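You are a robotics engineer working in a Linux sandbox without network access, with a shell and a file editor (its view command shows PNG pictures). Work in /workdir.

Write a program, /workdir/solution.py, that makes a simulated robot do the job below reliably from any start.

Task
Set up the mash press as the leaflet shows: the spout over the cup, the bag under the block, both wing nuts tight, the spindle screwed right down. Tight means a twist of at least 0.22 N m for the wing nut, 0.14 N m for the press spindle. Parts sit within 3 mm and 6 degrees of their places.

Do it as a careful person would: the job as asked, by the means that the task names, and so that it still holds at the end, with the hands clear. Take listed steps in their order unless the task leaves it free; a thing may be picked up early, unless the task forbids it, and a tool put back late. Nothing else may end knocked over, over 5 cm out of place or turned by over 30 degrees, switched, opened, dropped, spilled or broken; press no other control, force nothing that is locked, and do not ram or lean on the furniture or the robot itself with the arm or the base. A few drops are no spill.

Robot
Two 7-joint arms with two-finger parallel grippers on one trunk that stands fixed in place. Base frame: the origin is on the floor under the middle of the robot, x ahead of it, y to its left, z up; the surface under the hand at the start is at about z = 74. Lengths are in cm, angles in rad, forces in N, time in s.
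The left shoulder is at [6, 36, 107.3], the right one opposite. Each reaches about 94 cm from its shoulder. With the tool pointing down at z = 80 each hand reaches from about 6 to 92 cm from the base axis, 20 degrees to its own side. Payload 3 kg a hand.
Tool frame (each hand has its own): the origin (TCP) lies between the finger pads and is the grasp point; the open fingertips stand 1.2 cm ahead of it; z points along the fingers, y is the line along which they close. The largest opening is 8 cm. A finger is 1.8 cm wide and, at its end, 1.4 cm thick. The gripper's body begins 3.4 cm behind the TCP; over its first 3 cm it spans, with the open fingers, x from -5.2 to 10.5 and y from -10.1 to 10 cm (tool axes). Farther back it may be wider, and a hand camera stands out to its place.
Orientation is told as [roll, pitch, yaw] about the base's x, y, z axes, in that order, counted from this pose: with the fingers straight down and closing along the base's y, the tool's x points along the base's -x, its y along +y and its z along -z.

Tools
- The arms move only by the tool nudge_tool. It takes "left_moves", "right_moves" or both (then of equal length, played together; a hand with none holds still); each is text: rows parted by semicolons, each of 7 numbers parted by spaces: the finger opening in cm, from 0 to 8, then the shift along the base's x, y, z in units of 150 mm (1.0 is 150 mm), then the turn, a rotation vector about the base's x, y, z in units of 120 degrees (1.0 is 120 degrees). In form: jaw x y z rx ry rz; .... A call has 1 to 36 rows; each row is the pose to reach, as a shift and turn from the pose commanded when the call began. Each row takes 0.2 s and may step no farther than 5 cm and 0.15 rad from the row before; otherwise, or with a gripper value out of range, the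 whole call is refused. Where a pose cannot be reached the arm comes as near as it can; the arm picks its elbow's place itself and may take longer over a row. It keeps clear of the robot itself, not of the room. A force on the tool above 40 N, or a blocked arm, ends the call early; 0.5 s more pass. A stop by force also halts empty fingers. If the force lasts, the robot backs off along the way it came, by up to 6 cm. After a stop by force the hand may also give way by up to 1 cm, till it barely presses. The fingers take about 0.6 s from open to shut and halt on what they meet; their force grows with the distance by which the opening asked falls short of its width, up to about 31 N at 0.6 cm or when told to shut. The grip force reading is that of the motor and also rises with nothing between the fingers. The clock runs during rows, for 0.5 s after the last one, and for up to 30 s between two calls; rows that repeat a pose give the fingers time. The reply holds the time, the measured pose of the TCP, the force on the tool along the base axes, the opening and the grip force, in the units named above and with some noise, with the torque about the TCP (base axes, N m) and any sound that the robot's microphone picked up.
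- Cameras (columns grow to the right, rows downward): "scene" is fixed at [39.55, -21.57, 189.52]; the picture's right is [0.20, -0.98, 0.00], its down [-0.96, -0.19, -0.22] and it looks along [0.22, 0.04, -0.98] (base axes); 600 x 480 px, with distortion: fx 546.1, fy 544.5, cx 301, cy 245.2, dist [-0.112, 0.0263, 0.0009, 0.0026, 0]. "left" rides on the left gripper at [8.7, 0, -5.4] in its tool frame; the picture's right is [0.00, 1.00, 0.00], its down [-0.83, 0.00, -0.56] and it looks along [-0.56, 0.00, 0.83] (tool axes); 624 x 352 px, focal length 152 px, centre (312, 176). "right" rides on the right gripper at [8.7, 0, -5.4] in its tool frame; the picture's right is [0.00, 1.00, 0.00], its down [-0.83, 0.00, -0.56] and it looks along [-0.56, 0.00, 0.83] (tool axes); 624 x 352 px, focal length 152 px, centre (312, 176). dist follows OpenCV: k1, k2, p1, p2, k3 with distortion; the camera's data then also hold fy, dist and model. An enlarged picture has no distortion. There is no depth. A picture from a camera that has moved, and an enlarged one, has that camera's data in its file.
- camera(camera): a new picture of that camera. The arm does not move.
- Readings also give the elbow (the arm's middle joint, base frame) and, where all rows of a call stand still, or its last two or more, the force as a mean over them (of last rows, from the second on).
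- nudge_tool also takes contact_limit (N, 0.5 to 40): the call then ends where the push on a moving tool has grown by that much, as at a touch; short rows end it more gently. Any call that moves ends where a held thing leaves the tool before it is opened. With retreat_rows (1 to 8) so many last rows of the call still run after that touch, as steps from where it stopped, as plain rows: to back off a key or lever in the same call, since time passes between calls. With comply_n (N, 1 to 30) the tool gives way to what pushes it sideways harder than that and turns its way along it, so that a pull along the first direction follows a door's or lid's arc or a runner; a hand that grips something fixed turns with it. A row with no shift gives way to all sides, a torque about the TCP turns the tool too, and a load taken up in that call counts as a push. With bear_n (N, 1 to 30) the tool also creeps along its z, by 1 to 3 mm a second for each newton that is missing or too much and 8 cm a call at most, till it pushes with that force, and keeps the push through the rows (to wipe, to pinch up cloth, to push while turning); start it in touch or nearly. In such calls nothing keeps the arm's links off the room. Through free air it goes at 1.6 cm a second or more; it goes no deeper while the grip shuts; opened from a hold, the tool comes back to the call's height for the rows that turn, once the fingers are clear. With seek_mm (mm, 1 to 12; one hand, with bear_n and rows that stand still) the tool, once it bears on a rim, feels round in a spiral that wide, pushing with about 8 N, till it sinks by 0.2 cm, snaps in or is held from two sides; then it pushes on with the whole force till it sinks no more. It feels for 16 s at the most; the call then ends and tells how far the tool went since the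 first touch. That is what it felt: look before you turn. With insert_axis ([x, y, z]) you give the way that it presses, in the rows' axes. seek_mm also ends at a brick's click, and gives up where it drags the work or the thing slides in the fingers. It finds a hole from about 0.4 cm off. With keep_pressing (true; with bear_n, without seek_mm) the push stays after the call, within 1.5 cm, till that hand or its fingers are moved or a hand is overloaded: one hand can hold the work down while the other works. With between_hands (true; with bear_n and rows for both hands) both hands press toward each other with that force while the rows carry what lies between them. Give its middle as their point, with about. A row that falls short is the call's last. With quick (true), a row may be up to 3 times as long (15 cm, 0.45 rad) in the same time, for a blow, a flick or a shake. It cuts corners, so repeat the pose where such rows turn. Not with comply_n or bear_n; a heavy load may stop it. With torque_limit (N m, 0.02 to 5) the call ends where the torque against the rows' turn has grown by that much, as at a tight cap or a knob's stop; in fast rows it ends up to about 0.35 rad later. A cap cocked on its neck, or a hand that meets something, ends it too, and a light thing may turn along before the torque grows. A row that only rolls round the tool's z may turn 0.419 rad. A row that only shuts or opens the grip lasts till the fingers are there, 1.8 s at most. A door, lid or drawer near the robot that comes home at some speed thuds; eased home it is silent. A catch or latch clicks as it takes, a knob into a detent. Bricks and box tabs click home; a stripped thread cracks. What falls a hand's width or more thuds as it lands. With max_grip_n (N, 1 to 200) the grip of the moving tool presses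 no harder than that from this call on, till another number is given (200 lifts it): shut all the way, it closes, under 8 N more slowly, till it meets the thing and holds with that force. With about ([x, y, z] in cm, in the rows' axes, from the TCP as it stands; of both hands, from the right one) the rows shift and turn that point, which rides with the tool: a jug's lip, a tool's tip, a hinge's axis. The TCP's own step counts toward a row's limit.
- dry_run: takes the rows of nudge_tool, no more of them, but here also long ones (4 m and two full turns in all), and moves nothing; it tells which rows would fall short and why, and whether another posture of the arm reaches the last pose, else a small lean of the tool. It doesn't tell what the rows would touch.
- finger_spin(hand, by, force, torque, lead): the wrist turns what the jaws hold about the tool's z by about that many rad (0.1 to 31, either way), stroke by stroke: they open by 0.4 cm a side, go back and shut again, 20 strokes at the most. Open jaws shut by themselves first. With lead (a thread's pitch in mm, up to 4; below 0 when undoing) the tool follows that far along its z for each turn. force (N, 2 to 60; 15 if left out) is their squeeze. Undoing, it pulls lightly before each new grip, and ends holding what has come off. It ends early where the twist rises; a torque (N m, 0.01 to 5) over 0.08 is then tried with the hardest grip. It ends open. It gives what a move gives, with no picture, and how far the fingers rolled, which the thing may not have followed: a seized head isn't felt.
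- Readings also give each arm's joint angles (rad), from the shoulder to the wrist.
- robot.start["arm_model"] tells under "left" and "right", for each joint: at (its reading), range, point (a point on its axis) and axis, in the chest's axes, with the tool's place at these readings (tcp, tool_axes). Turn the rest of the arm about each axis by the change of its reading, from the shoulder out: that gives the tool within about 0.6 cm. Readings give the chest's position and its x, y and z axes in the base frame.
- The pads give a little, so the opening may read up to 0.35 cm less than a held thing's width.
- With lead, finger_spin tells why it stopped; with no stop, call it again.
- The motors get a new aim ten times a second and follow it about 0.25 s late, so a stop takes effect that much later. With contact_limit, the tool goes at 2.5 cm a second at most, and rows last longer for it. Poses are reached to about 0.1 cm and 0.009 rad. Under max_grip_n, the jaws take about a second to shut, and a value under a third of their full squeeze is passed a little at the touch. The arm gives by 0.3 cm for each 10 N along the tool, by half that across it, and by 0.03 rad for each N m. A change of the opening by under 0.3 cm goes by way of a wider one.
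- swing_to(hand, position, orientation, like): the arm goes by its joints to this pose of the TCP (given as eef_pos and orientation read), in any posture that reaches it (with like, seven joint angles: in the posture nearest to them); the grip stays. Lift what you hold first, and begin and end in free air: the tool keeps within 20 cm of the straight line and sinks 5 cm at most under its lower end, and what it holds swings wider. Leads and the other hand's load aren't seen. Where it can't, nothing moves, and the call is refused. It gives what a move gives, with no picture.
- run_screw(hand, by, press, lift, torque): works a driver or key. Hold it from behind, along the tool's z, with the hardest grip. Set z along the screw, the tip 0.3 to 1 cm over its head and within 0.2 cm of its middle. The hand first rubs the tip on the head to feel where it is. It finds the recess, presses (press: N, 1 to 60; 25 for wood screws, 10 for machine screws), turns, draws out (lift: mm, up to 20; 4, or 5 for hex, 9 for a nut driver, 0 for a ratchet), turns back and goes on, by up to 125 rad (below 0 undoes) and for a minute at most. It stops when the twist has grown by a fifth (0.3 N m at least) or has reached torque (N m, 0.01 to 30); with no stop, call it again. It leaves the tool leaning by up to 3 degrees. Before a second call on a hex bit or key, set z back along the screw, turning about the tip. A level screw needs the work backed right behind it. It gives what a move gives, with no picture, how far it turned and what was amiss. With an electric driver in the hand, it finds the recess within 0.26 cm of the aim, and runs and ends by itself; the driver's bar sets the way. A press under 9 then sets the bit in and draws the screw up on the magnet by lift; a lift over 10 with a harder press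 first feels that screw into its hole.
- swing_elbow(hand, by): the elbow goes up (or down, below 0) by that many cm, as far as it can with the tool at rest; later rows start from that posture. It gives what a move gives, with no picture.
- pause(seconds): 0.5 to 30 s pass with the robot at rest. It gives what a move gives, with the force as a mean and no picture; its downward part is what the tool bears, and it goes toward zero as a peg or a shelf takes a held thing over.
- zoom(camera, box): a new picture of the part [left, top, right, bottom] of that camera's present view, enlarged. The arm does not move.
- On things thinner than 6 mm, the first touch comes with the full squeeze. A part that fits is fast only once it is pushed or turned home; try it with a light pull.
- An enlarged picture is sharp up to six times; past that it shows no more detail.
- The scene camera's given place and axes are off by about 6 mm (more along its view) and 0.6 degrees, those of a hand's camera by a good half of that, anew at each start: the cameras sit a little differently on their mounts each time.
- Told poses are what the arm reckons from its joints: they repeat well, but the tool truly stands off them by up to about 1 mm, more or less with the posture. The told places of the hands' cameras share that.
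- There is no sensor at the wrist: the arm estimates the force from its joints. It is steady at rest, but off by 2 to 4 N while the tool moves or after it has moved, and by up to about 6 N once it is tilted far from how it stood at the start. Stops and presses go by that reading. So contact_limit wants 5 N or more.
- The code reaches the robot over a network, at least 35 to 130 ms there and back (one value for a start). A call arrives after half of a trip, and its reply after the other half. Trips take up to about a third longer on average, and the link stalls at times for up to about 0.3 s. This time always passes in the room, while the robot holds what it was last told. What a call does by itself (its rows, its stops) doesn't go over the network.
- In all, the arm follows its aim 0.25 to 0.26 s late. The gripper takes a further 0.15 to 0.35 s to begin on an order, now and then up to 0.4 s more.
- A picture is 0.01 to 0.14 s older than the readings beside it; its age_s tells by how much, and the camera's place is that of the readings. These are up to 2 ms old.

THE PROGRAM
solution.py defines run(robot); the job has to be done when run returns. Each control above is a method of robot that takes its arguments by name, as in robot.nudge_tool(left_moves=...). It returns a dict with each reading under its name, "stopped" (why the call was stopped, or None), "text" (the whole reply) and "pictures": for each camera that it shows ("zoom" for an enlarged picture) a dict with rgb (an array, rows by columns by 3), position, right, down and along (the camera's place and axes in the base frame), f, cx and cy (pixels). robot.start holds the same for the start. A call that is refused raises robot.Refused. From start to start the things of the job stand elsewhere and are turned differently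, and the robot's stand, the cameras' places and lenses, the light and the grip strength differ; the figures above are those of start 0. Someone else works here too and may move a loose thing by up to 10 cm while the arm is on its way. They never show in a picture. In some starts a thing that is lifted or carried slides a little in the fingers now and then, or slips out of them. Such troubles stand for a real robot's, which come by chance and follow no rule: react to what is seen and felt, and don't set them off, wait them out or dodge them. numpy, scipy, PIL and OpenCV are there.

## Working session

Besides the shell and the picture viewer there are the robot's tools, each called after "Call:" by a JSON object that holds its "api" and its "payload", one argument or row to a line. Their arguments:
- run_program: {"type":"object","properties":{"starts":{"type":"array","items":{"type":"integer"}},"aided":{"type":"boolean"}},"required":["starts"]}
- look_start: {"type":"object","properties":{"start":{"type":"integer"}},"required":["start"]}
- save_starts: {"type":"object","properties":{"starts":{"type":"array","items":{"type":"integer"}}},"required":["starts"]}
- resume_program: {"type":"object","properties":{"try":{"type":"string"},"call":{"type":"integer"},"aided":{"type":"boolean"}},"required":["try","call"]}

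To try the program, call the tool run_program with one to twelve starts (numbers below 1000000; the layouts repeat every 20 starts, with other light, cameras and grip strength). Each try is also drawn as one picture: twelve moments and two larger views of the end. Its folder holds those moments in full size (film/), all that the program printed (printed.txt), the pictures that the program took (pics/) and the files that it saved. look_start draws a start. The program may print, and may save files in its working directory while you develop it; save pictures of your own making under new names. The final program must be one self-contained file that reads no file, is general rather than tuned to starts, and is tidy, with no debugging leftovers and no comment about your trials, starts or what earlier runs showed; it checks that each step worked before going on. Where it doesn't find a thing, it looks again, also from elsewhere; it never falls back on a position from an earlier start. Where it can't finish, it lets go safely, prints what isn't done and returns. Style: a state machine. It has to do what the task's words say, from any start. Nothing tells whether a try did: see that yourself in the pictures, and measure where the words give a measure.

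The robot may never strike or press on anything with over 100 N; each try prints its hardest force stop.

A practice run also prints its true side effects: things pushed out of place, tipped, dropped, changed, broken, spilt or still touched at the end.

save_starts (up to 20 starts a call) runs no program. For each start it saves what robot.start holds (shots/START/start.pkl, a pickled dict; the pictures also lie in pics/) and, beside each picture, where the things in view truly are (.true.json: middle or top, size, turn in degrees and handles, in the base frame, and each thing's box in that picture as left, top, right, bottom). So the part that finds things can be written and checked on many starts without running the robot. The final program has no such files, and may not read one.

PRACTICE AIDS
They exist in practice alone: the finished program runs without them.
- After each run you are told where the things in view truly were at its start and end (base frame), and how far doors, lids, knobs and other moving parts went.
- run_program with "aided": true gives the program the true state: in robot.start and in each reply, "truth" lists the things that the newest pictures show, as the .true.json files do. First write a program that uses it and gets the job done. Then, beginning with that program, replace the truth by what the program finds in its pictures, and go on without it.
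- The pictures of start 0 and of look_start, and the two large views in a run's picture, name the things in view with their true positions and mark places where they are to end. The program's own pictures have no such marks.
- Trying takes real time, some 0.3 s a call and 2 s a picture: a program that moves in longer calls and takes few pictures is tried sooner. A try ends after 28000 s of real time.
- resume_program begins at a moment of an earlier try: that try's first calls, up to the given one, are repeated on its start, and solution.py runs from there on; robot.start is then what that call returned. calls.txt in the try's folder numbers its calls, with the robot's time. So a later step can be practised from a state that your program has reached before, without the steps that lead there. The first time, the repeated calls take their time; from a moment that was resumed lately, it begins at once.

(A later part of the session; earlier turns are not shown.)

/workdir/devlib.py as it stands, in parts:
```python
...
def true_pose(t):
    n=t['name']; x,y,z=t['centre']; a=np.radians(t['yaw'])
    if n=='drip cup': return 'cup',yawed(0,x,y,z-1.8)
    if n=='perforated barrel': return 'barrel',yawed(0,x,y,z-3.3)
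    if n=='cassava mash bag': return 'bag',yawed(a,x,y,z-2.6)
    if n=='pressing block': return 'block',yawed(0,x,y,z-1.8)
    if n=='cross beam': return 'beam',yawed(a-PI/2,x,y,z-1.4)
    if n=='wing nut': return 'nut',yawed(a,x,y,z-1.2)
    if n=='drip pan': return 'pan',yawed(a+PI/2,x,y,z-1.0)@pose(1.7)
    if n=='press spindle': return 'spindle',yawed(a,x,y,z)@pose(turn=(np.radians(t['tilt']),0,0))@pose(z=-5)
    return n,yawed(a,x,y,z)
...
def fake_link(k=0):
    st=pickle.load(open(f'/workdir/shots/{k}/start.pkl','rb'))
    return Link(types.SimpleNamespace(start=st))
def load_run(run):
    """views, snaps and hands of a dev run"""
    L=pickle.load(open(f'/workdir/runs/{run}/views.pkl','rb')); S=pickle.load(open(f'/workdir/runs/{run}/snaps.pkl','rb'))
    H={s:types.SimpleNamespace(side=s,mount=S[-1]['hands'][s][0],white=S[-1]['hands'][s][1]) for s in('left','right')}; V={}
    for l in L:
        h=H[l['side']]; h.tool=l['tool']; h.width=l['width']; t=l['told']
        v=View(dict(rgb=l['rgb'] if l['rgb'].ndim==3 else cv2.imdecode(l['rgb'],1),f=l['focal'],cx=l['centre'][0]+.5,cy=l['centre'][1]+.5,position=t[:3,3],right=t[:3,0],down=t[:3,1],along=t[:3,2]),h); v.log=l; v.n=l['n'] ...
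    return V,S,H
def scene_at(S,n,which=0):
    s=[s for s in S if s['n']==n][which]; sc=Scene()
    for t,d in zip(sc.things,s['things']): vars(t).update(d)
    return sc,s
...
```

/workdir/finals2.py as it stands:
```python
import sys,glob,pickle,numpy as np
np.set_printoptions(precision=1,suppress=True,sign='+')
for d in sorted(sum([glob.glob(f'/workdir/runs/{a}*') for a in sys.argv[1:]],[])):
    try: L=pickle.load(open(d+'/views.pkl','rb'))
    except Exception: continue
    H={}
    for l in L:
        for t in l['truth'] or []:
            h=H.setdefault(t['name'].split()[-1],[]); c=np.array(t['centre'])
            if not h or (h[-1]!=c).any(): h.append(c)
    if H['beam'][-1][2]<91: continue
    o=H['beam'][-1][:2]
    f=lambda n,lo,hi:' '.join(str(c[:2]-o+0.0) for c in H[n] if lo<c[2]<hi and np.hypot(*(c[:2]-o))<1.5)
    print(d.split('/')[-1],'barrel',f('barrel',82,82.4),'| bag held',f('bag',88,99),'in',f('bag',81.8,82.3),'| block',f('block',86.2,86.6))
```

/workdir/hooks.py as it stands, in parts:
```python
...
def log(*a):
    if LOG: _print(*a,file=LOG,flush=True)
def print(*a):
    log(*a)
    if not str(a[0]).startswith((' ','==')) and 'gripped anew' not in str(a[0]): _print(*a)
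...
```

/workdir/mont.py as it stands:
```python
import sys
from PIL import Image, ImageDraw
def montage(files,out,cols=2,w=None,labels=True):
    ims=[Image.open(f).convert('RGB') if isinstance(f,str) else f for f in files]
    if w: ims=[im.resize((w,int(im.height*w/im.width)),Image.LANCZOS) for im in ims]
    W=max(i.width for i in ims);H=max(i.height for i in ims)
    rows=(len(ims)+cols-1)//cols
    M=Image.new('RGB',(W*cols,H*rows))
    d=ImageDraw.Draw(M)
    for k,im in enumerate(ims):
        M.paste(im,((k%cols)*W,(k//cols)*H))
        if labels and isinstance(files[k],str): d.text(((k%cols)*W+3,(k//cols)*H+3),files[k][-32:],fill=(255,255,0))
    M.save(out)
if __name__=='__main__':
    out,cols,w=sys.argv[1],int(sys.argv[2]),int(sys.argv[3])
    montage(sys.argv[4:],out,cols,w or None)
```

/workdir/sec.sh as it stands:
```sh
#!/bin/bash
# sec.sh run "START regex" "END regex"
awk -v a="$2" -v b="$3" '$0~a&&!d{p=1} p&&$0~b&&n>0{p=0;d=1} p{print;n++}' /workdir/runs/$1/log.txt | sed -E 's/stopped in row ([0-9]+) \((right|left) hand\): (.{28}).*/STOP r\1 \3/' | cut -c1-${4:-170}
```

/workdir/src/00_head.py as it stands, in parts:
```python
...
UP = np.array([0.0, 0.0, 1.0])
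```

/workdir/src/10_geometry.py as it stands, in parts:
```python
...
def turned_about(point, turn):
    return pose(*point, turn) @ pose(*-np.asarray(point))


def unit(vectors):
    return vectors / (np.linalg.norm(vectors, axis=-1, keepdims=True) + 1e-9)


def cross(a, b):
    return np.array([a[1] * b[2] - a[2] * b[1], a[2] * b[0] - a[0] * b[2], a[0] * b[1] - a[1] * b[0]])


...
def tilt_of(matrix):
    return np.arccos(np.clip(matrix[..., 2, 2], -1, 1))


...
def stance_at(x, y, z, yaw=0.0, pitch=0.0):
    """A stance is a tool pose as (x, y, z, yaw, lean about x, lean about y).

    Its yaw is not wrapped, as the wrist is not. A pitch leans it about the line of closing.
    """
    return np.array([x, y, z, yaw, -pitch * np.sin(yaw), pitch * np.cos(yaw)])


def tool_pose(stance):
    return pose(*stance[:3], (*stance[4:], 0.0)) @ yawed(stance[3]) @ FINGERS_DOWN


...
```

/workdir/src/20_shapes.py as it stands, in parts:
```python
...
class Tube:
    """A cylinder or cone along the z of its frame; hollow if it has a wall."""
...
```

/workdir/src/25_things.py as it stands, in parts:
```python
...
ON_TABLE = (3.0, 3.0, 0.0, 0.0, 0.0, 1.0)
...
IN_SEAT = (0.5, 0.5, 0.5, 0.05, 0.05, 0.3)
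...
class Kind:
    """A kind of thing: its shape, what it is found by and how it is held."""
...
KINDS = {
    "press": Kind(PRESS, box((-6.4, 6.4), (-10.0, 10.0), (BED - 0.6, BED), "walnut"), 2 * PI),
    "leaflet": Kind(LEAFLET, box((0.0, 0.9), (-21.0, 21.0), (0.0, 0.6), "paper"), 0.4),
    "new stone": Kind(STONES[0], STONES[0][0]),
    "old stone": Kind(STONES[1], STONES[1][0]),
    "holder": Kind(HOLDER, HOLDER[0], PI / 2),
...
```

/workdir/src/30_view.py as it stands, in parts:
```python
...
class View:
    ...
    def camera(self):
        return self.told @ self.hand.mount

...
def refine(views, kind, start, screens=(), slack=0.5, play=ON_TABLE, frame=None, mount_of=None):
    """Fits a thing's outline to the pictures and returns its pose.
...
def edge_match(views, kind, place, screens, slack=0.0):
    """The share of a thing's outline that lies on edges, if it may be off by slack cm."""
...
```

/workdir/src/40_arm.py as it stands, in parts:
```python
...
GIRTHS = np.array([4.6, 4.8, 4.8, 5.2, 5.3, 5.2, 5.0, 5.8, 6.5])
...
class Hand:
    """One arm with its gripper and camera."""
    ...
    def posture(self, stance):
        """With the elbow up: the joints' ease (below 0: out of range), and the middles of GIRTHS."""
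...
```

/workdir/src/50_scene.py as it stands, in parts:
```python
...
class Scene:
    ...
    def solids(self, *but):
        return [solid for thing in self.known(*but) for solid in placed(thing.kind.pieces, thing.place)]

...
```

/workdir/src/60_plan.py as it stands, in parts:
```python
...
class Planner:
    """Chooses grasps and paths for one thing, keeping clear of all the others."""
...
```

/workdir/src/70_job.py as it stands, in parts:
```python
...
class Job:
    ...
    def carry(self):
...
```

```bash
cd /workdir && rm -rf src_v3 && cp -r src src_v3 && python3 summ.py 045 | cut -c1-220; python3 finals2.py 045 | cut -c1-260
```

```text
045_start31 cuR0 paR7 baR8 baR10 blR7 beR0 nuR0 nuR0 spR9> spR0 | misses {}
     [@109] block slid 0.33 change [ 0.05 -0.02 -0.13 -1.86 2.4  0.03]
     [@330] spindle: set down to be gripped anew
     [@412] The press is set up.
045_start32 cuR1 paR7 paR7 baL3> baR10 baL4> baR11 baR11 blR10 beR0 beR0 nuR0 nuR0 nuR0 spR13> spR0 spR0 | misses {'pan': 10}
     [@57] pan slid 0.59 change [-0.21 -0.18 -0.3 -2.35 -0.47 -3.16]
     [@63] pan slid 0.72 change [-0.41 -0.15 -0.43 -1.29 0.52 -2.05]
     [@69] pan slid 0.69 change [-0.27 -0.16 -0.47 -1.66 0.22 -0.66]
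     [@75] pan slid 0.81 change [-0.2 -0.3 -0.45 -3.27 -0.46 -2.25]
     [@81] pan slid 0.52 change [-0.17 -0.15 -0.28 -1.17 -0.41 -2.86]
     [@87] pan slid 0.52 change [-0.21 -0.18 -0.22 -1.38 0.27 -2.28]
     [@93] pan slid 0.59 change [-0.36 -0.11 -0.34 -2.06 0.06 -1.79]
     [@99] pan slid 0.68 change [-0.27 -0.09 -0.53 -0.95 -0.16 0.07]
     [@105] pan slid 0.66 change [-0.34 -0.15 -0.4 -0.98 0.9 -1.56]
     [@111] pan slid 0.7 change [-0.47 -0.08 -0.38 -2.13 0.37 -1.02]
     [@117] pan slid 0.63 change [-0.42 -0.08 -0.37 -1.71 0.33 -1.6 ]
     [@117] pan: it slipped from the fingers
     [@125] pan: it sits askew
     [@155] barrel: set down to be gripped anew
     [@194] bag: set down to be gripped anew
     [@212] bag: it slipped from the fingers
     [@230] bag slid 0.26 change [-0.11 -0.21 0.04 -1.26 1.33 -0.06]
     [@264] beam: it slipped from the fingers
     [@299] nut: it slipped from the fingers
     [@501] spindle: set down to be gripped anew
     [@518] spindle: it slipped from the fingers
     [@646] The press is set up.
045_start35 cuR10 paR7 baR8 baL5> baR10 blR6 beR0 nuR0 nuR0 spR9> spR0 | misses {}
     [@94] bag: set down to be gripped anew
     [@370] spindle: set down to be gripped anew
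     [@452] The press is set up.
045_start36 cuR10 paR7 baR10 baL4> baR11 blR8 beR0 nuR0 nuR0 spR13> spR0 | misses {}
     [@95] bag: set down to be gripped anew
     [@132] block slid 0.26 change [-0.05 -0.03 -0.05 -2.07 3.2  0.02]
     [@351] spindle: set down to be gripped anew
     [@372] spindle slid 0.32 change [-0.16 0.27 -0.  -0.14 0.87 0.05]
     [@434] The press is set up.
045_start37 cuR9 paR8 baR8 baR9 blR7 beR0 nuR0 nuR0 spR13> spR0 | misses {}
     [@92] bag slid 0.29 change [-0.21 -0.15 0.06 -1.03 1.65 0. ]
     [@341] spindle: set down to be gripped anew
     [@361] spindle slid 0.51 change [-0.02 0.27 0.05 -1.25 -0.3 -0.31]
     [@431] The press is set up.
045_start39 cuR10 paR7 baR4 baL4> baR11 blR7 beR0 nuR0 nuR3> nuR0 nuR0 spR12> spR0 | misses {}
     [@94] bag: set down to be gripped anew
     [@249] nut: it is not where it was
     [@262] utside); the commanded pose is now t the right forearm leant on something, up to 46 N hardest press of base, trunk or arm so far: 46 N stops so far: 1
     [@262] nut: could not grip it
     [@373] spindle: set down to be gripped anew
     [@459] The press is set up.
045_start42 cuR7 paR8 baR9 baR10 blR5 beR0 nuR0 nuR0 nuR0 spR9> spR0 | misses {}
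     [@109] block slid 0.58 change [-0.01 0.14 -0.4  2.62 1.61 -0.03]
     [@144] nut: it slipped from the fingers
     [@360] spindle: set down to be gripped anew
     [@380] spindle slid 0.38 change [ 0.05 0.22 0.04 -0.86 -0.58 -0.09]
     [@444] The press is set up.
045_start45 cuR1 paR8 baR9 baR8 baR10 blR7 beR0 nuR0 nuR0 spR11> spR0 | misses {}
     [@57] pan slid 0.31 change [-0.08 0.2 -0.09 0.76 0.28 0.78]
     [@69] barrel: could not grip it
     [@124] block slid 0.28 change [ 0.02 0.03 -0.08 -0.53 3.  -0.01]
     [@349] spindle: set down to be gripped anew
     [@367] spindle slid 0.36 change [ 0.04 -0.36 0.03 -2.52 -0.43 0.09]
     [@425] The press is set up.
045_start31 barrel [+0.1 -0.1] | bag held [-0.1 -0.1] in [-0.1 -0.1] | block [+0.1 +0. ]
045_start32 barrel [+0. +0.] | bag held [+0.  -0.1] in [-0.1 +0. ] | block [+0.  +0.1]
045_start35 barrel [+0.  +0.1] | bag held [+0.1 +0.1] in [+0.1 +0.1] | block [+0.  +0.2]
045_start36 barrel [+0.  -0.1] | bag held [-0.1 -0.2] in [-0.2 -0.1] [-0.1 -0.1] | block [+0.1 +0. ]
045_start37 barrel [+0.1 -0.1] [+0.2 -0.1] | bag held [+0.  -0.1] in [+0.1 -0.1] | block [+0.2 +0. ]
045_start39 barrel [+0.  +0.1] | bag held [-0.1 +0.1] in [+0.  +0.1] | block [+0.1 +0.1]
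045_start42 barrel [+0.1 +0. ] [+0.1 +0.1] | bag held [+0.1 +0. ] in [+0.  +0.1] | block [+0.2 +0.1]
045_start45 barrel [+0.1 +0.2] | bag held [+0.1 +0. ] in [+0.1 +0.1] | block [+0.2 +0.3]
```

```bash
cd /workdir && ls -l --time-style=full-iso runs/045_start*/{solution.py,film.png} | cut -c30-100 | head -6; for s in 31 32 35 36 37 39 42 45; do echo "-- $s $(grep -m1 '^   press' runs/045_start$s/log.txt | cut -c1-60)"; awk '/^== /{p=$3; st=$2} /^   seen|^   guide/{ if(p=="barrel"||p=="block") print p, $0}' runs/045_start$s/log.txt | sed -E 's/  +/ /g; s/tilt [0-9.]+//g; s/yaw \S+//' | cut -c1-170; done
```

```text
476 1970-01-01 00:00:00.000000000 +0000 runs/045_start31/film.png
930 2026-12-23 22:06:19.344060466 +0000 runs/045_start31/solution.py
078 1970-01-01 00:00:00.000000000 +0000 runs/045_start32/film.png
930 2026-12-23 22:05:42.823794177 +0000 runs/045_start32/solution.py
381 1970-01-01 00:00:00.000000000 +0000 runs/045_start35/film.png
930 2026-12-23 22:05:43.639604860 +0000 runs/045_start35/solution.py
-- 31    press [ 67.04 -18.97  74.     0.     0.     0.03] mount [
barrel seen [ 67.15 -18.94 82.17]  | true [67.2, -19.0, 82.2]   err [-0.05 0.06 -0.03] off seat [ 0.12 0.06 -0.02 0.68 -0.23 0.05]
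block guide [ 67.2 -18.86 78.88 0.68 -0.23 0. ]
block seen [ 67.16 -18.92 86.31]  | true [67.2, -18.9, 86.4]   err [-0.04 -0.02 -0.09] off seat [-0.04 -0.05 -0.09 0.13 -0.13 -0. ]
-- 32    press [ 72.09 -13.98  74.     0.     0.     0.03] mount [
barrel seen [ 72.1 -13.91 82.13]  | true [72.1, -13.9, 82.2]   err [-0. -0.01 -0.07] off seat [ 0.02 0.11 -0.07 0.71 -0.18 0.02]
block guide [ 72.12 -13.88 78.83 0.71 -0.18 0. ]
block seen [ 72.18 -13.83 86.3 ]  | true [72.1, -13.8, 86.4]   err [ 0.08 -0.03 -0.1 ] off seat [ 0.06 0.06 -0.1 0.15 0.01 -0. ]
-- 35    press [ 67.03 -18.9   74.     0.     0.     0.17] mount [
barrel seen [ 67.04 -18.84 82.09]  | true [67.1, -18.9, 82.2]   err [-0.06 0.06 -0.11] off seat [ 0.03 0.09 -0.11 0.48 -0.31 0.01]
block guide [ 67.04 -18.77 78.79 0.48 -0.31 0. ]
block seen [ 67.07 -18.73 86.26]  | true [67.1, -18.8, 86.4]   err [-0.03 0.07 -0.14] off seat [ 0.03 0.05 -0.14 0.16 0.13 -0.02]
-- 36    press [ 71.99 -14.1   74.     0.     0.    -0.07] mount [
barrel seen [ 72.07 -14.07 82.1 ]  | true [72.1, -14.0, 82.2]   err [-0.03 -0.07 -0.1 ] off seat [ 0.07 0.04 -0.1 0.17 0.06 0. ]
block guide [ 72.08 -14.04 78.8 0.17 0.06 -0. ]
block seen [ 72.13 -13.97 86.34]  | true [72.2, -13.9, 86.4]   err [-0.07 -0.07 -0.06] off seat [ 0.05 0.08 -0.06 -0.08 0.04 -0. ]
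-- 37    press [ 67.06 -18.91  74.     0.     0.     0.1 ] mount [
barrel seen [ 67.17 -18.86 82.1 ]  | true [67.1, -19.0, 82.2]   err [ 0.07 0.14 -0.1 ] off seat [ 0.12 0.07 -0.1 0.38 -0.23 -0.01]
block guide [ 67.21 -18.85 78.8 0.38 -0.23 0. ]
block seen [ 67.27 -18.83 86.33]  | true [67.2, -18.9, 86.4]   err [ 0.07 0.07 -0.07] off seat [ 0.07 0.03 -0.07 0.23 -0.07 -0.02]
-- 39    press [ 72.08 -18.99  74.     0.     0.    -0.06] mount [
barrel seen [ 72.11 -18.91 82.14]  | true [72.1, -18.9, 82.2]   err [ 0.01 -0.01 -0.06] off seat [ 0.05 0.12 -0.06 0.62 -0.22 0.04]
block guide [ 72.14 -18.85 78.84 0.62 -0.22 0. ]
block seen [ 72.21 -18.88 86.31]  | true [72.2, -18.9, 86.4]   err [ 0.01 0.02 -0.09] off seat [ 0.07 -0.02 -0.09 0.2 0.01 -0.03]
-- 42    press [ 66.95 -18.8   74.     0.     0.     0.21] mount [
barrel seen [ 66.96 -18.69 82.1 ]  | true [67.1, -18.9, 82.2]   err [-0.14 0.21 -0.1 ] off seat [ 0.02 0.13 -0.1 0.4 -0.04 -0.01]
block guide [ 66.97 -18.64 78.8 0.4 -0.04 0. ]
block seen [ 67.14 -18.63 86.33]  | true [67.2, -18.8, 86.4]   err [-0.06 0.17 -0.07] off seat [ 0.16 0.02 -0.07 0.11 0.09 -0. ]
-- 45    press [ 66.99 -18.94  74.     0.     0.     0.09] mount [
barrel seen [ 67.07 -18.78 82.02]  | true [67.1, -18.8, 82.2]   err [-0.03 0.02 -0.18] off seat [ 0.07 0.19 -0.18 0.49 0.06 0.02]
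block guide [ 67.06 -18.76 78.72 0.49 0.06 -0. ]
block seen [ 67.13 -18.7 86.24]  | true [67.2, -18.7, 86.4]   err [-0.07 0. -0.16] off seat [ 0.07 0.07 -0.16 0.24 0.08 -0.02]
```

```bash
cd /workdir && ./sec.sh 045_start39 "APPROACH nut @24" "CARRY nut" 260 | grep -v -E "hunt|search" | head -50; echo; ./sec.sh 045_start45 "PLAN barrel" "SEARCH" 260
```

```text
== APPROACH nut @249 t=528
   #250 t=534 r n13 p=[69.86, -48.6, 81.78] o=[0.002, -0.001, -0.047] F=[-1.3, -1.4, 2.2] Tz=0.09 w=5.82 el=127 q1=-0.1 q5=0.1 
   belief 0.00 edge 0.13 colour 0.00 spill 0.00 views [251]
nut: it is not where it was
   place [ 69.86 -48.59  75.2 ] tilt 0.0 | true [71.3, -41.3, 75.2] yaw -67.0 tilt 0 err [-1.44 -7.29  0.  ] cpu 0.2
== SEARCH nut @251 t=534
   #252 t=539 r n17 p=[71.78, -38.77, 101.04] o=[0.0, 0.0, -1.765] F=[-0.5, -2.8, 0.6] Tz=0.08 w=5.82 el=133 q1=0.3 q5=0.2 
   #254 t=543 r n16 p=[60.03, -46.63, 101.03] o=[-0.002, -0.004, -0.192] F=[0.7, -2.8, 0.1] Tz=0.09 w=5.82 el=138 q1=0.1 q5=0.0 
   #256 t=547 r n16 p=[67.96, -58.39, 100.97] o=[0.004, 0.0, 1.375] F=[-1.6, -3.2, 1.0] Tz=0.09 w=5.82 el=133 q1=-0.2 q5=0.1 
   #258 t=551 r n16 p=[78.61, -50.33, 100.97] o=[0.002, 0.0, 2.942] F=[-1.5, -3.0, 2.5] Tz=0.1 w=5.82 el=127 q1=-0.2 q5=-0.0 
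   place [ 71.8  -38.86  75.2 ] tilt 0.0 | true [71.8, -38.8, 75.2] yaw -68.0 tilt 0 err [-0.   -0.06  0.  ] cpu 8.3
== PLAN nut @259 t=551
   plan right hold 0 cost 0.2 grasp [ 71.8  -38.86  75.5   -1.18  -0.     0.  ] release [ 72.08 -11.19  94.2    0.78  -0.     0.  ] seats True tipped 0.00>0.00 cpu 0.1
== APPROACH nut @259 t=551
   #260 t=567 r n36 p=[71.81, -38.87, 81.6] o=[-0.002, -0.002, -1.18] F=[-0.7, -3.3, 2.0] Tz=0.07 w=3.82 el=125 q1=0.4 q5=0.5 
   #261 t=568 r n1 p=[71.82, -38.88, 81.49] o=[-0.003, -0.002, -1.18] F=[-0.6, -3.5, 1.6] Tz=0.19 w=3.82 el=125 q1=0.4 q5=0.5 
   belief 0.79 edge 0.84 colour 0.74 spill 0.00 views [262]
   place [ 71.83 -38.83  75.2 ] tilt 0.0 | true [71.8, -38.8, 75.2] yaw -68.0 tilt 0 err [ 0.03 -0.03  0.  ] cpu 0.3
== GRIP nut @262 t=568
   #263 t=571 r n3 p=[71.83, -38.84, 78.05] o=[-0.003, -0.002, -1.18] F=[0.4, -2.4, 1.6] Tz=0.12 w=3.82 el=123 q1=0.4 q5=0.5 
   #264 t=574 r n10 p=[71.31, -39.38, 77.74] o=[0.01, -0.003, -1.181] F=[-0.4, -2.3, 0.5] Tz=0.12 w=3.82 el=123 q1=0.4 q5=0.5 STOP r8 the arm was blocked (forearm
   #265 t=575 r n3 p=[71.32, -39.37, 83.8] o=[0.01, -0.003, -1.181] F=[0.2, -1.9, 1.0] Tz=0.09 w=3.82 el=127 q1=0.4 q5=0.5  hardest press of base, trunk or arm so far: 46 N stops so far: 1
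nut: could not grip it
== SEARCH nut @265 t=575
   #266 t=577 r n9 p=[72.25, -28.83, 100.99] o=[0.003, -0.004, -1.613] F=[-0.3, -3.1, 0.8] Tz=0.16 w=3.82 el=132 q1=0.7 q5=0.3  hardest press of base, trunk or arm so far: 46 N stops so far: 1
   #268 t=581 r n16 p=[61.91, -38.43, 100.98] o=[0.002, 0.0, -0.045] F=[-0.6, -2.0, 1.5] Tz=0.21 w=3.82 el=138 q1=0.5 q5=0.1  hardest press of base, trunk or arm so far: 46 N stops so far: 1
   #270 t=585 r n16 p=[71.41, -48.78, 100.99] o=[0.002, 0.002, 1.527] F=[-1.5, -3.3, 1.5] Tz=0.16 w=3.82 el=133 q1=0.2 q5=0.2  hardest press of base, trunk or arm so far: 46 N stops so far: 1
   #272 t=590 r n16 p=[79.97, -39.21, 100.96] o=[0.002, -0.002, 3.095] F=[-0.4, -2.5, 1.5] Tz=0.09 w=3.82 el=127 q1=0.0 q5=0.1  hardest press of base, trunk or arm so far: 46 N stops so far: 1
   place [ 71.81 -38.84  75.2 ] tilt 0.0 | true [71.8, -38.8, 75.2] yaw -68.0 tilt 0 err [ 0.01 -0.04  0.  ] cpu 1.9
== PLAN nut @273 t=590
   plan right hold 0 cost 0.2 grasp [ 71.81 -38.84  75.5    1.96  -0.     0.  ] release [ 72.08 -11.19  94.2    0.78  -0.     0.  ] seats True tipped 0.00>0.00 cpu 0.1
== APPROACH nut @273 t=590
   #274 t=594 r n12 p=[71.77, -38.87, 81.45] o=[-0.003, 0.0, 1.96] F=[-2.0, -4.0, 1.5] Tz=0.15 w=3.82 el=126 q1=0.2 q5=0.3  hardest press of base, trunk or arm so far: 46 N stops so far: 1
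   belief 0.81 edge 0.87 colour 0.74 spill 0.00 views [275]
   place [ 71.81 -38.88  75.2 ] tilt 0.0 | true [71.8, -38.8, 75.2] yaw -68.0 tilt 0 err [ 0.01 -0.08  0.  ] cpu 0.3
== GRIP nut @275 t=594
   #276 t=597 r n3 p=[71.78, -38.91, 77.99] o=[-0.003, 0.0, 1.962] F=[-0.7, -2.5, 2.5] Tz=0.18 w=3.82 el=124 q1=0.2 q5=0.3  hardest press of base, trunk or arm so far: 46 N stops so far: 1
   #277 t=600 r n10 p=[71.81, -38.9, 75.52] o=[-0.003, 0.0, 1.962] F=[-0.8, -2.3, 2.1] Tz=0.15 w=3.82 el=123 q1=0.2 q5=0.3  hardest press of base, trunk or arm so far: 46 N stops so far: 1
   #278 t=601 r n1 p=[71.81, -38.9, 75.52] o=[-0.003, 0.0, 1.962] F=[-0.8, -2.3, 2.1] Tz=0.16 w=1.8 el=123 q1=0.2 q5=0.3  hardest press of base, trunk or arm so far: 46 N stops so far: 1
   held [ 71.81 -38.9   75.22] tilt 0.2 | true [71.8, -38.8, 75.2] yaw -68.0 tilt 0 err [ 0.01 -0.1   0.02] bias 0.13 change [-0.12  0.   -0.04 -0.44  0.45  0.  ]

== PLAN barrel @67 t=156
   plan right hold 9 cost 0.0 grasp [69.04  1.98 79.6   0.79 -0.    0.  ] release [ 66.99 -18.94  84.5    0.79  -0.     0.  ] seats True tipped 0.00>0.00 cpu 0.5
== APPROACH barrel @67 t=156
   #68 t=160 r n13 p=[69.03, 1.91, 85.56] o=[0.0, 0.001, 0.787] F=[1.0, 1.9, -0.3] Tz=-0.12 w=8.0 el=122 q1=0.3 q5=-0.3 
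   belief 0.66 edge 0.58 colour 0.96 spill 0.12 views [69]
   place [69.    1.88 77.3 ] tilt 0.0 | true [69.1, 2.0, 77.3] yaw 97.0 tilt 0 err [-0.1  -0.12  0.  ] cpu 0.2
== GRIP barrel @69 t=160
   #70 t=162 r n3 p=[68.98, 1.91, 82.06] o=[0.0, 0.002, 0.796] F=[0.2, -0.1, 0.4] Tz=0.13 w=8.0 el=120 q1=0.3 q5=-0.3 
   #71 t=165 r n10 p=[68.98, 1.9, 79.61] o=[0.0, 0.002, 0.796] F=[0.6, -1.0, 1.3] Tz=-0.08 w=8.0 el=119 q1=0.3 q5=-0.3 
   #72 t=166 r n1 p=[68.98, 1.9, 79.63] o=[0.0, 0.002, 0.796] F=[0.9, -0.8, 1.8] Tz=-0.1 w=0.0 el=119 q1=0.3 q5=-0.3 
   #73 t=168 r n1 p=[68.98, 1.9, 79.62] o=[0.0, 0.002, 0.796] F=[0.7, -0.4, 2.0] Tz=-0.14 w=8.0 el=119 q1=0.3 q5=-0.3 
   #74 t=169 r n3 p=[69.02, 1.92, 85.6] o=[0.0, 0.002, 0.796] F=[1.2, 0.5, 0.0] Tz=0.16 w=8.0 el=122 q1=0.3 q5=-0.3 
barrel: could not grip it
```

```bash
cd /workdir && cat > t_bias.py <<'E'
import re,glob,sys,numpy as np,collections
np.set_printoptions(precision=2,suppress=True,sign='+',linewidth=170)
num=lambda s:np.array([float(x) for x in re.findall(r'-?\d+\.?\d*',s)])
A=collections.defaultdict(list); B=collections.defaultdict(list)
for d in sorted(sum([glob.glob(f'runs/{a}*') for a in sys.argv[1:]],[])):
    st=None
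    for l in open(d+'/log.txt'):
        if l.startswith('=='): st=l.split()[1:3]
        elif l.startswith('   plan'): side=l.split()[1]; g=num(l[l.index('grasp'):l.index('release')]); r=num(l[l.index('release'):l.index('seats')])
        elif l.startswith('   place') and st[0]=='APPROACH' and 'err' in l and side=='right' and np.hypot(*g[4:])<.2:
            e=num(l[l.index('err'):l.index('cpu')]); c,s=np.cos(g[3]),np.sin(g[3])
            if np.abs(e).max()<.6: A[st[1]].append([e[0]*c+e[1]*s,-e[0]*s+e[1]*c,e[2],e[0],e[1]])
        elif l.startswith('   seen') and 'err' in l:
            e=num(l[l.index('off seat'):]); c,s=np.cos(r[3]),np.sin(r[3]); er=num(l[l.index('err'):l.index('off seat')])
            if np.abs(e[:3]).max()<1: B[st[1]].append([e[0]*c+e[1]*s,-e[0]*s+e[1]*c,e[2],*er])
for k,v in A.items(): print('approach fwd,left,z,x,y',k,len(v),np.mean(v,0),np.std(v,0))
for k,v in B.items(): print('inspect off fwd,left,z; err xyz',k,len(v),np.mean(v,0),np.std(v,0))
E
python3 t_bias.py 045; grep -h '^   press' runs/045*/log.txt | cut -c1-130
```

```text
approach fwd,left,z,x,y cup 8 [-0.   +0.03 +0.   -0.01 +0.02] [+0.05 +0.05 +0.   +0.04 +0.06]
approach fwd,left,z,x,y pan 9 [+0.01 -0.   +0.01 -0.   +0.01] [+0.08 +0.07 +0.03 +0.08 +0.07]
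approach fwd,left,z,x,y barrel 9 [-0.05 +0.03 +0.   -0.05 -0.01] [+0.09 +0.08 +0.   +0.08 +0.1 ]
approach fwd,left,z,x,y bag 9 [-0.04 +0.03 +0.   -0.04 -0.03] [+0.08 +0.06 +0.   +0.09 +0.07]
approach fwd,left,z,x,y block 7 [-0.07 +0.06 +0.   -0.06 +0.05] [+0.07 +0.06 +0.   +0.06 +0.08]
approach fwd,left,z,x,y beam 9 [-0.03 +0.02 +0.   +0.03 +0.01] [+0.06 +0.07 +0.   +0.05 +0.07]
approach fwd,left,z,x,y nut 18 [-0.01 +0.03 +0.   -0.03 +0.02] [+0.1  +0.05 +0.   +0.07 +0.08]
approach fwd,left,z,x,y spindle 4 [+0.05 +0.02 +0.   +0.01 +0.05] [+0.16 +0.03 +0.   +0.09 +0.14]
inspect off fwd,left,z; err xyz cup 8 [-0.07 -0.02 +0.14 -0.05 +0.   +0.14] [+0.08 +0.03 +0.03 +0.06 +0.07 +0.03]
inspect off fwd,left,z; err xyz pan 9 [-0.03 -0.01 +0.06 +0.03 +0.05 +0.06] [+0.03 +0.09 +0.03 +0.06 +0.07 +0.03]
inspect off fwd,left,z; err xyz barrel 8 [+0.12 +0.01 -0.09 -0.03 +0.05 -0.09] [+0.04 +0.05 +0.04 +0.06 +0.08 +0.04]
inspect off fwd,left,z; err xyz bag 8 [+0.   +0.   +0.   -0.02 -0.02 +0.  ] [+0.   +0.   +0.   +0.09 +0.06 +0.  ]
inspect off fwd,left,z; err xyz block 8 [+0.06 -0.03 -0.1  -0.01 +0.03 -0.1 ] [+0.05 +0.04 +0.03 +0.06 +0.07 +0.03]
inspect off fwd,left,z; err xyz beam 8 [+0.02 -0.05 -0.01 -0.   +0.02 -0.01] [+0.03 +0.02 +0.04 +0.05 +0.07 +0.04]
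inspect off fwd,left,z; err xyz nut 32 [+0.01 -0.   +0.32 -0.05 +0.06 -0.03] [+0.02 +0.02 +0.39 +0.05 +0.08 +0.06]
inspect off fwd,left,z; err xyz spindle 15 [+0.01 -0.   +0.18 +0.02 +0.05 -0.38] [+0.13 +0.12 +0.61 +0.11 +0.09 +0.12]
   press [ 67.04 -18.97  74.     0.     0.     0.03] mount [-0.38  0.06 -0.28 -0.21  0.03 -0.19] cpu 36.1
   press [ 72.09 -13.98  74.     0.     0.     0.03] mount [ 0.18 -0.26 -0.33 -0.16 -0.14  0.4 ] cpu 36.1
   press [ 67.03 -18.9   74.     0.     0.     0.17] mount [-0.12 -0.2  -0.34 -0.1  -0.03 -0.23] cpu 34.8
   press [ 71.99 -14.1   74.     0.     0.    -0.07] mount [ 0.08  0.28  0.32 -0.2   0.01 -0.05] cpu 35.0
   press [ 67.06 -18.91  74.     0.     0.     0.1 ] mount [ 0.   -0.1  -0.58  0.18  0.31  0.06] cpu 38.6
   press [ 72.08 -18.99  74.     0.     0.    -0.06] mount [ 0.13 -0.34  0.01 -0.06 -0.33  0.36] cpu 35.1
   press [ 66.95 -18.8   74.     0.     0.     0.21] mount [-0.03 -0.27  0.2  -0.04 -0.03 -0.12] cpu 34.9
   press [ 66.99 -18.94  74.     0.     0.     0.09] mount [-0.2  -0.1  -0.14 -0.22 -0.39  0.2 ] cpu 35.5
```

```bash
cd /workdir && cat > t_fk.py <<'E'
from devlib import *
from scipy.optimize import least_squares
link=fake_link(0); h=Hand(link,'right'); m=link.robot.start['arm_model']['right']; C=np.array(link.robot.start['chest position'])
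def fk(q):
    T=np.eye(4); P=[];A=[]
    for k in range(7):
        P.append(carry(T,np.array(m['point'][k]))+C); A.append(T[:3,:3]@m['axis'][k])
        T=T@turned_about(m['point'][k],np.array(m['axis'][k])*(q[k]-m['at'][k]))
    t=np.eye(4); t[:3,:3]=np.array(m['tool_axes']).T; t[:3,3]=m['tcp']; t=T@t; t[:3,3]+=C
    return t,np.array(P),np.array(A)
def ik(st,q5):
    goal=tool_pose(st)
    f=lambda q:np.r_[(fk(q)[0]-goal)[:3,3],10*(fk(q)[0]-goal)[:3,:3].ravel(),10*(q[4]-q5)]
    return least_squares(f,[0.1,.8,0,1.5,q5,1.5,0]).x
if __name__=='__main__':
    V,S,H=load_run('045_start39'); sc,s=scene_at(S,262); P=Planner(sc,sc.parts[7])
    for z in (77.9,75.5):
      st=stance_at(71.83,-38.84,z,-1.18)
      print('model',P.tree.query(h.posture(st)[1])[0]-GIRTHS)
      for q5 in (0,.15,.3,.5):
        q=ik(st,q5); t,Pt,A=fk(q); wrist,fore,hinge=Pt[5],A[4],A[5]; back=t[:3,3]-20.7*t[:3,2]
        L=np.array([back+6*t[:3,2],back,(back+wrist)/2,*[wrist-l*fore+a*hinge for l,a in ((0,0),(0,4),(0,8),(8,7),(16,4),(24,0))]])
        side=unit(cross(UP,back-h.shoulder))
        print(q5,q,'elbow',Pt[3],'aside %.1f'%((Pt[3]-h.shoulder)@side),P.tree.query(L)[0]-GIRTHS)
E
python3 t_fk.py
```

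```text
model [ 5.5   7.22  7.46  8.67  5.86  3.61 11.4  19.06 27.21]
0 [-0.04  0.76  0.    1.75 -0.    0.63  1.14] elbow [ 33.66 -37.19 124.64] aside -0.0 [ 5.5   7.22  7.46  8.67  5.87  3.62 11.41 19.06 27.21]
0.15 [ 0.08  0.76 -0.13  1.75  0.15  0.64  1.04] elbow [ 33.74 -34.88 124.52] aside 2.3 [ 5.5   7.22  7.13  8.08  5.07  2.72 10.59 18.29 26.46]
0.3 [ 0.2   0.78 -0.26  1.74  0.3   0.66  0.95] elbow [ 33.76 -32.54 124.17] aside 4.6 [ 5.5   7.22  6.8   7.48  4.29  1.86  9.81 17.54 25.71]
0.5 [ 0.36  0.82 -0.43  1.73  0.5   0.7   0.84] elbow [ 33.7  -29.37 123.29] aside 7.8 [ 5.5   7.22  6.38  6.71  3.31  0.82  8.84 16.57 24.74]
model [ 5.47  6.1   6.36  7.67  4.78  2.67  9.87 17.37 25.47]
0 [-0.04  0.81  0.    1.73 -0.    0.6   1.14] elbow [ 34.52 -37.23 123.18] aside -0.0 [ 5.47  6.1   6.36  7.67  4.78  2.68  9.87 17.37 25.47]
0.15 [ 0.07  0.81 -0.12  1.73  0.15  0.61  1.04] elbow [ 34.59 -35.   123.07] aside 2.2 [ 5.47  6.1   5.99  7.03  4.04  1.66  8.98 16.57 24.7 ]
0.3 [ 0.18  0.83 -0.24  1.72  0.3   0.62  0.95] elbow [ 34.6  -32.75 122.75] aside 4.5 [ 5.47  6.1   5.63  6.38  3.32  0.66  8.15 15.8  23.96]
0.5 [ 0.33  0.87 -0.4   1.71  0.5   0.67  0.84] elbow [ 34.52 -29.68 121.93] aside 7.5 [ 5.47  6.1   5.16  5.53  2.35 -0.6   7.12 14.83 23.02]
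```

```bash
cd /workdir && cat > t_dims.py <<'E'
from devlib import *
NAMES={'cup':'drip cup','barrel':'perforated barrel','block':'pressing block','bag':'cassava mash bag'}
name=sys.argv[1]; idx={'cup':0,'barrel':2,'block':4,'bag':3}[name]; cases=[]
for d in sorted(glob.glob('runs/045*')):
    V,S,H=load_run(d.split('/')[1])
    for a,b in zip(S,S[1:]):
        if a['part']==idx and a['state'] in('APPROACH','INSPECT') and b['state'] in('GRIP','CHOOSE') and (a['state']=='INSPECT' or a['step']['hand']=='right'):
            sc,s=scene_at([b],b['n']); vs=[v for n,v in V.items() if a['n']<n<=b['n']]; part=sc.parts[idx]
            t=[t for t in vs[-1].log['truth'] if t['name']==NAMES[name]][0]
            if np.linalg.norm(np.array(t['centre'][:2])-part.place[:2,3])<.5: cases.append((a['state'],vs,part.place,sc.solids(part),np.array(t['centre'])))
    del V
def test(label,pieces,half):
    k=Kind(pieces,KINDS[name].mark); out={'APPROACH':[],'INSPECT':[]}
    for st,vs,p,others,t in cases:
        q=refine(vs,k,p,others,0.0,ON_TABLE if st=='APPROACH' else IN_SEAT); e=carry(q,half*UP)-t
        f=unit(np.mean([(t-v.camera[:3,3])[:2] for v in vs],0)); out[st].append([e[:2]@f,e[2],edge_match(vs,k,q,others),np.degrees(tilt_of(q))])
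    print(label,*[f'{s[:3]} fwd,z,edge,tilt {np.round(np.mean(v,0),3).tolist()}' for s,v in out.items()],flush=True)
if name=='barrel':
    for r,h,w in((3.5,6.6,.3),(3.45,6.6,.25),(3.5,6.5,.3),(3.45,6.5,.25),(3.5,6.6,.2),(3.4,6.6,.2),(3.5,6.5,.2),(3.5,6.6,.4),(3.55,6.5,.35)): test((r,h,w),[Tube(r,(0,h),'steel',wall=w)],3.3)
if name=='block':
    for r,h,r2,h2 in((3.1,2.2,1.4,3.6),(3.05,2.2,1.4,3.6),(3.1,2.1,1.4,3.6),(3.1,2.2,1.4,3.5),(3.1,2.1,1.4,3.5),(3.1,2.2,1.35,3.6),(3.1,2.0,1.4,3.6)): test((r,h,r2,h2),[Tube(r,(0,h),'pine'),Tube(r2,(h,h2),'brass')],1.8)
E
timeout 280 python3 -u t_dims.py barrel & timeout 280 python3 -u t_dims.py block > tmp/o.txt; wait; cat tmp/o.txt
```

```text
(3.5, 6.6, 0.3) APP fwd,z,edge,tilt [-0.047, 0.0, 0.696, 0.0] INS fwd,z,edge,tilt [0.0, -0.095, 0.804, 0.496]
(3.45, 6.6, 0.25) APP fwd,z,edge,tilt [-0.081, 0.0, 0.717, 0.0] INS fwd,z,edge,tilt [-0.031, -0.041, 0.786, 0.698]
(3.5, 6.5, 0.3) APP fwd,z,edge,tilt [0.005, 0.0, 0.771, 0.0] INS fwd,z,edge,tilt [-0.001, 0.01, 0.804, 0.429]
(3.45, 6.5, 0.25) APP fwd,z,edge,tilt [-0.03, 0.0, 0.739, 0.0] INS fwd,z,edge,tilt [-0.042, 0.055, 0.786, 0.5]
(3.5, 6.6, 0.2) APP fwd,z,edge,tilt [-0.008, 0.0, 0.7, 0.0] INS fwd,z,edge,tilt [-0.025, -0.102, 0.8, 0.539]
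(3.4, 6.6, 0.2) APP fwd,z,edge,tilt [-0.113, 0.0, 0.655, 0.0] INS fwd,z,edge,tilt [-0.077, 0.061, 0.723, 0.774]
(3.5, 6.5, 0.2) APP fwd,z,edge,tilt [0.01, 0.0, 0.678, 0.0] INS fwd,z,edge,tilt [-0.01, -0.031, 0.776, 0.34]
(3.5, 6.6, 0.4) APP fwd,z,edge,tilt [-0.021, 0.0, 0.597, 0.0] INS fwd,z,edge,tilt [0.022, 0.02, 0.666, 0.799]
(3.55, 6.5, 0.35) APP fwd,z,edge,tilt [0.045, 0.0, 0.714, 0.0] INS fwd,z,edge,tilt [0.029, -0.061, 0.696, 0.8]
(3.1, 2.2, 1.4, 3.6) APP fwd,z,edge,tilt [-0.073, 0.0, 0.785, 0.0] INS fwd,z,edge,tilt [0.003, -0.099, 0.846, 0.186]
(3.05, 2.2, 1.4, 3.6) APP fwd,z,edge,tilt [-0.088, 0.0, 0.784, 0.0] INS fwd,z,edge,tilt [-0.021, -0.039, 0.754, 0.602]
(3.1, 2.1, 1.4, 3.6) APP fwd,z,edge,tilt [-0.02, 0.0, 0.772, 0.0] INS fwd,z,edge,tilt [0.003, -0.02, 0.819, 0.518]
(3.1, 2.2, 1.4, 3.5) APP fwd,z,edge,tilt [-0.049, 0.0, 0.804, 0.0] INS fwd,z,edge,tilt [0.0, -0.067, 0.849, 0.431]
(3.1, 2.1, 1.4, 3.5) APP fwd,z,edge,tilt [-0.011, 0.0, 0.841, 0.0] INS fwd,z,edge,tilt [0.002, 0.001, 0.847, 0.189]
(3.1, 2.2, 1.35, 3.6) APP fwd,z,edge,tilt [-0.085, 0.0, 0.766, 0.0] INS fwd,z,edge,tilt [-0.004, -0.097, 0.834, 0.621]
(3.1, 2.0, 1.4, 3.6) APP fwd,z,edge,tilt [0.04, 0.0, 0.767, 0.0] INS fwd,z,edge,tilt [0.0, 0.079, 0.775, 0.815]
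```

```bash
cd /workdir && ./sec.sh 045_start32 "PLAN pan" "CARRY pan @1[3-9]" 250 | grep -v -E "hunt|search" | sed -E 's/ el=[0-9]+ q1=\S+ q5=\S+//; s/  +/ /g' | awk 'NR<36 || NR>100' | cut -c1-210
```

```text
== PLAN pan @50 t=124
 plan right hold 7 cost 0.5 grasp [57.74 4.31 75.8 2.38 -0. 0. ] release [ 67.09 -12.16 80.3 1.22 -0. 0. ] seats True tipped 0.00>0.00 cpu 0.7
== APPROACH pan @50 t=124
 #51 t=128 r n10 p=[57.72, 4.26, 81.78] o=[0.002, 0.0, 2.373] F=[-1.0, 0.5, 1.8] Tz=-0.3 w=2.81 
 belief 0.56 edge 0.77 colour 0.45 spill 0.06 views [52]
 place [60.72 6.57 75. ] tilt 0.0 | true [60.7, 6.6, 75.0] yaw -24.0 tilt 0 err [ 0.02 -0.03 0. ] cpu 0.3
== GRIP pan @52 t=128
 #53 t=131 r n3 p=[57.77, 4.29, 78.25] o=[0.002, 0.0, 2.384] F=[-1.2, -0.9, 2.2] Tz=-0.27 w=1.91 
 #54 t=135 r n10 p=[57.74, 4.22, 75.81] o=[-0.003, 0.0, 2.384] F=[0.6, 1.1, 1.5] Tz=-0.17 w=1.48 
 #55 t=136 r n1 p=[57.75, 4.22, 75.82] o=[-0.003, 0.0, 2.382] F=[0.5, 0.6, 1.6] Tz=-0.26 w=0.36 
 held [60.74 6.52 75.03] tilt 0.2 | true [60.7, 6.5, 75.0] yaw -25.0 tilt 0 err [0.04 0.02 0.03] bias 0.13 change [ 0.01 -0.06 -0.01 0.47 0.08 -0.59]
== CARRY pan @56 t=136
 #57 t=142 r n23 p=[67.04, -12.17, 83.44] o=[-0.002, -0.002, 1.222] F=[0.7, -0.8, -0.6] Tz=-0.43 w=0.29 
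== SEAT pan @57 t=142
 held [ 70.34 -13.99 82.65] tilt 0.2 | true [70.2, -14.0, 81.6] yaw -87.0 tilt 2 err [0.14 0.01 1.05] slid 0.59 change [-0.21 -0.18 -0.3 -2.35 -0.47 -3.16]
 #59 t=143 r n2 p=[67.19, -12.35, 83.1] o=[0.018, -0.038, 1.276] F=[-0.7, -0.1, -0.6] Tz=-0.24 w=0.29 
 #60 t=145 r n5 p=[67.24, -12.28, 82.1] o=[0.018, -0.038, 1.276] F=[0.5, -1.5, 0.0] Tz=-0.15 w=0.29 
 #61 t=146 r n8 p=[67.22, -12.37, 81.47] o=[0.014, -0.037, 1.274] F=[-1.5, -1.2, 1.2] Tz=-0.37 w=0.29 STOP r6 the force on the tool change
 #63 t=149 r n5 p=[67.25, -12.33, 83.32] o=[0.017, -0.038, 1.276] F=[0.1, -0.7, -1.5] Tz=-0.25 w=0.29 
== SEAT pan @63 t=149
 held [ 70.64 -13.93 82.44] tilt 2.4 | true [70.5, -13.9, 81.4] yaw -84.0 tilt 4 err [ 0.14 -0.03 1.04] slid 0.72 change [-0.41 -0.15 -0.43 -1.29 0.52 -2.05]
 #65 t=150 r n2 p=[67.53, -12.23, 82.99] o=[0.002, -0.024, 1.262] F=[-0.1, -0.5, 0.0] Tz=-0.23 w=0.29 
 #66 t=152 r n5 p=[67.56, -12.19, 82.1] o=[0.002, -0.024, 1.262] F=[-0.7, 0.2, -1.1] Tz=-0.28 w=0.29 
 #67 t=154 r n8 p=[67.59, -12.18, 81.42] o=[-0.005, -0.029, 1.262] F=[0.1, -1.6, 0.7] Tz=-0.23 w=0.32 STOP r5 the force on the tool change
 #69 t=157 r n5 p=[67.52, -12.19, 83.34] o=[0.002, -0.022, 1.262] F=[-0.1, 0.3, -0.3] Tz=-0.43 w=0.29 
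== SEAT pan @69 t=157
 held [ 70.89 -13.86 82.52] tilt 1.3 | true [70.8, -13.8, 81.5] yaw -85.0 tilt 3 err [ 0.09 -0.06 1.02] slid 0.69 change [-0.27 -0.16 -0.47 -1.66 0.22 -0.66]
 #71 t=158 r n2 p=[67.35, -12.04, 83.07] o=[0.012, -0.028, 1.23] F=[0.2, -0.2, -1.0] Tz=-0.34 w=0.29 
 #72 t=160 r n5 p=[67.36, -12.05, 82.2] o=[0.012, -0.028, 1.23] F=[-0.8, 0.3, -0.2] Tz=-0.12 w=0.29 
 #73 t=161 r n8 p=[67.32, -12.06, 81.46] o=[0.007, -0.026, 1.227] F=[0.2, -0.8, 1.2] Tz=-0.29 w=0.29 STOP r6 the force on the tool change
 #75 t=164 r n5 p=[67.39, -12.05, 83.51] o=[0.011, -0.026, 1.227] F=[-0.8, 0.8, -0.6] Tz=-0.3 w=0.29 
== SEAT pan @75 t=164
 held [ 70.7 -13.83 82.65] tilt 1.6 | true [70.6, -13.8, 81.6] yaw -87.0 tilt 4 err [ 0.1 -0.03 1.05] slid 0.81 change [-0.2 -0.3 -0.45 -3.27 -0.46 -2.25]
 #77 t=166 r n2 p=[67.24, -12.02, 83.18] o=[0.023, -0.05, 1.267] F=[-0.7, -1.7, 0.9] Tz=-0.4 w=0.29 
 #78 t=167 r n5 p=[67.21, -12.03, 82.23] o=[0.023, -0.049, 1.267] F=[-0.9, -0.8, 0.7] Tz=-0.44 w=0.29 
```

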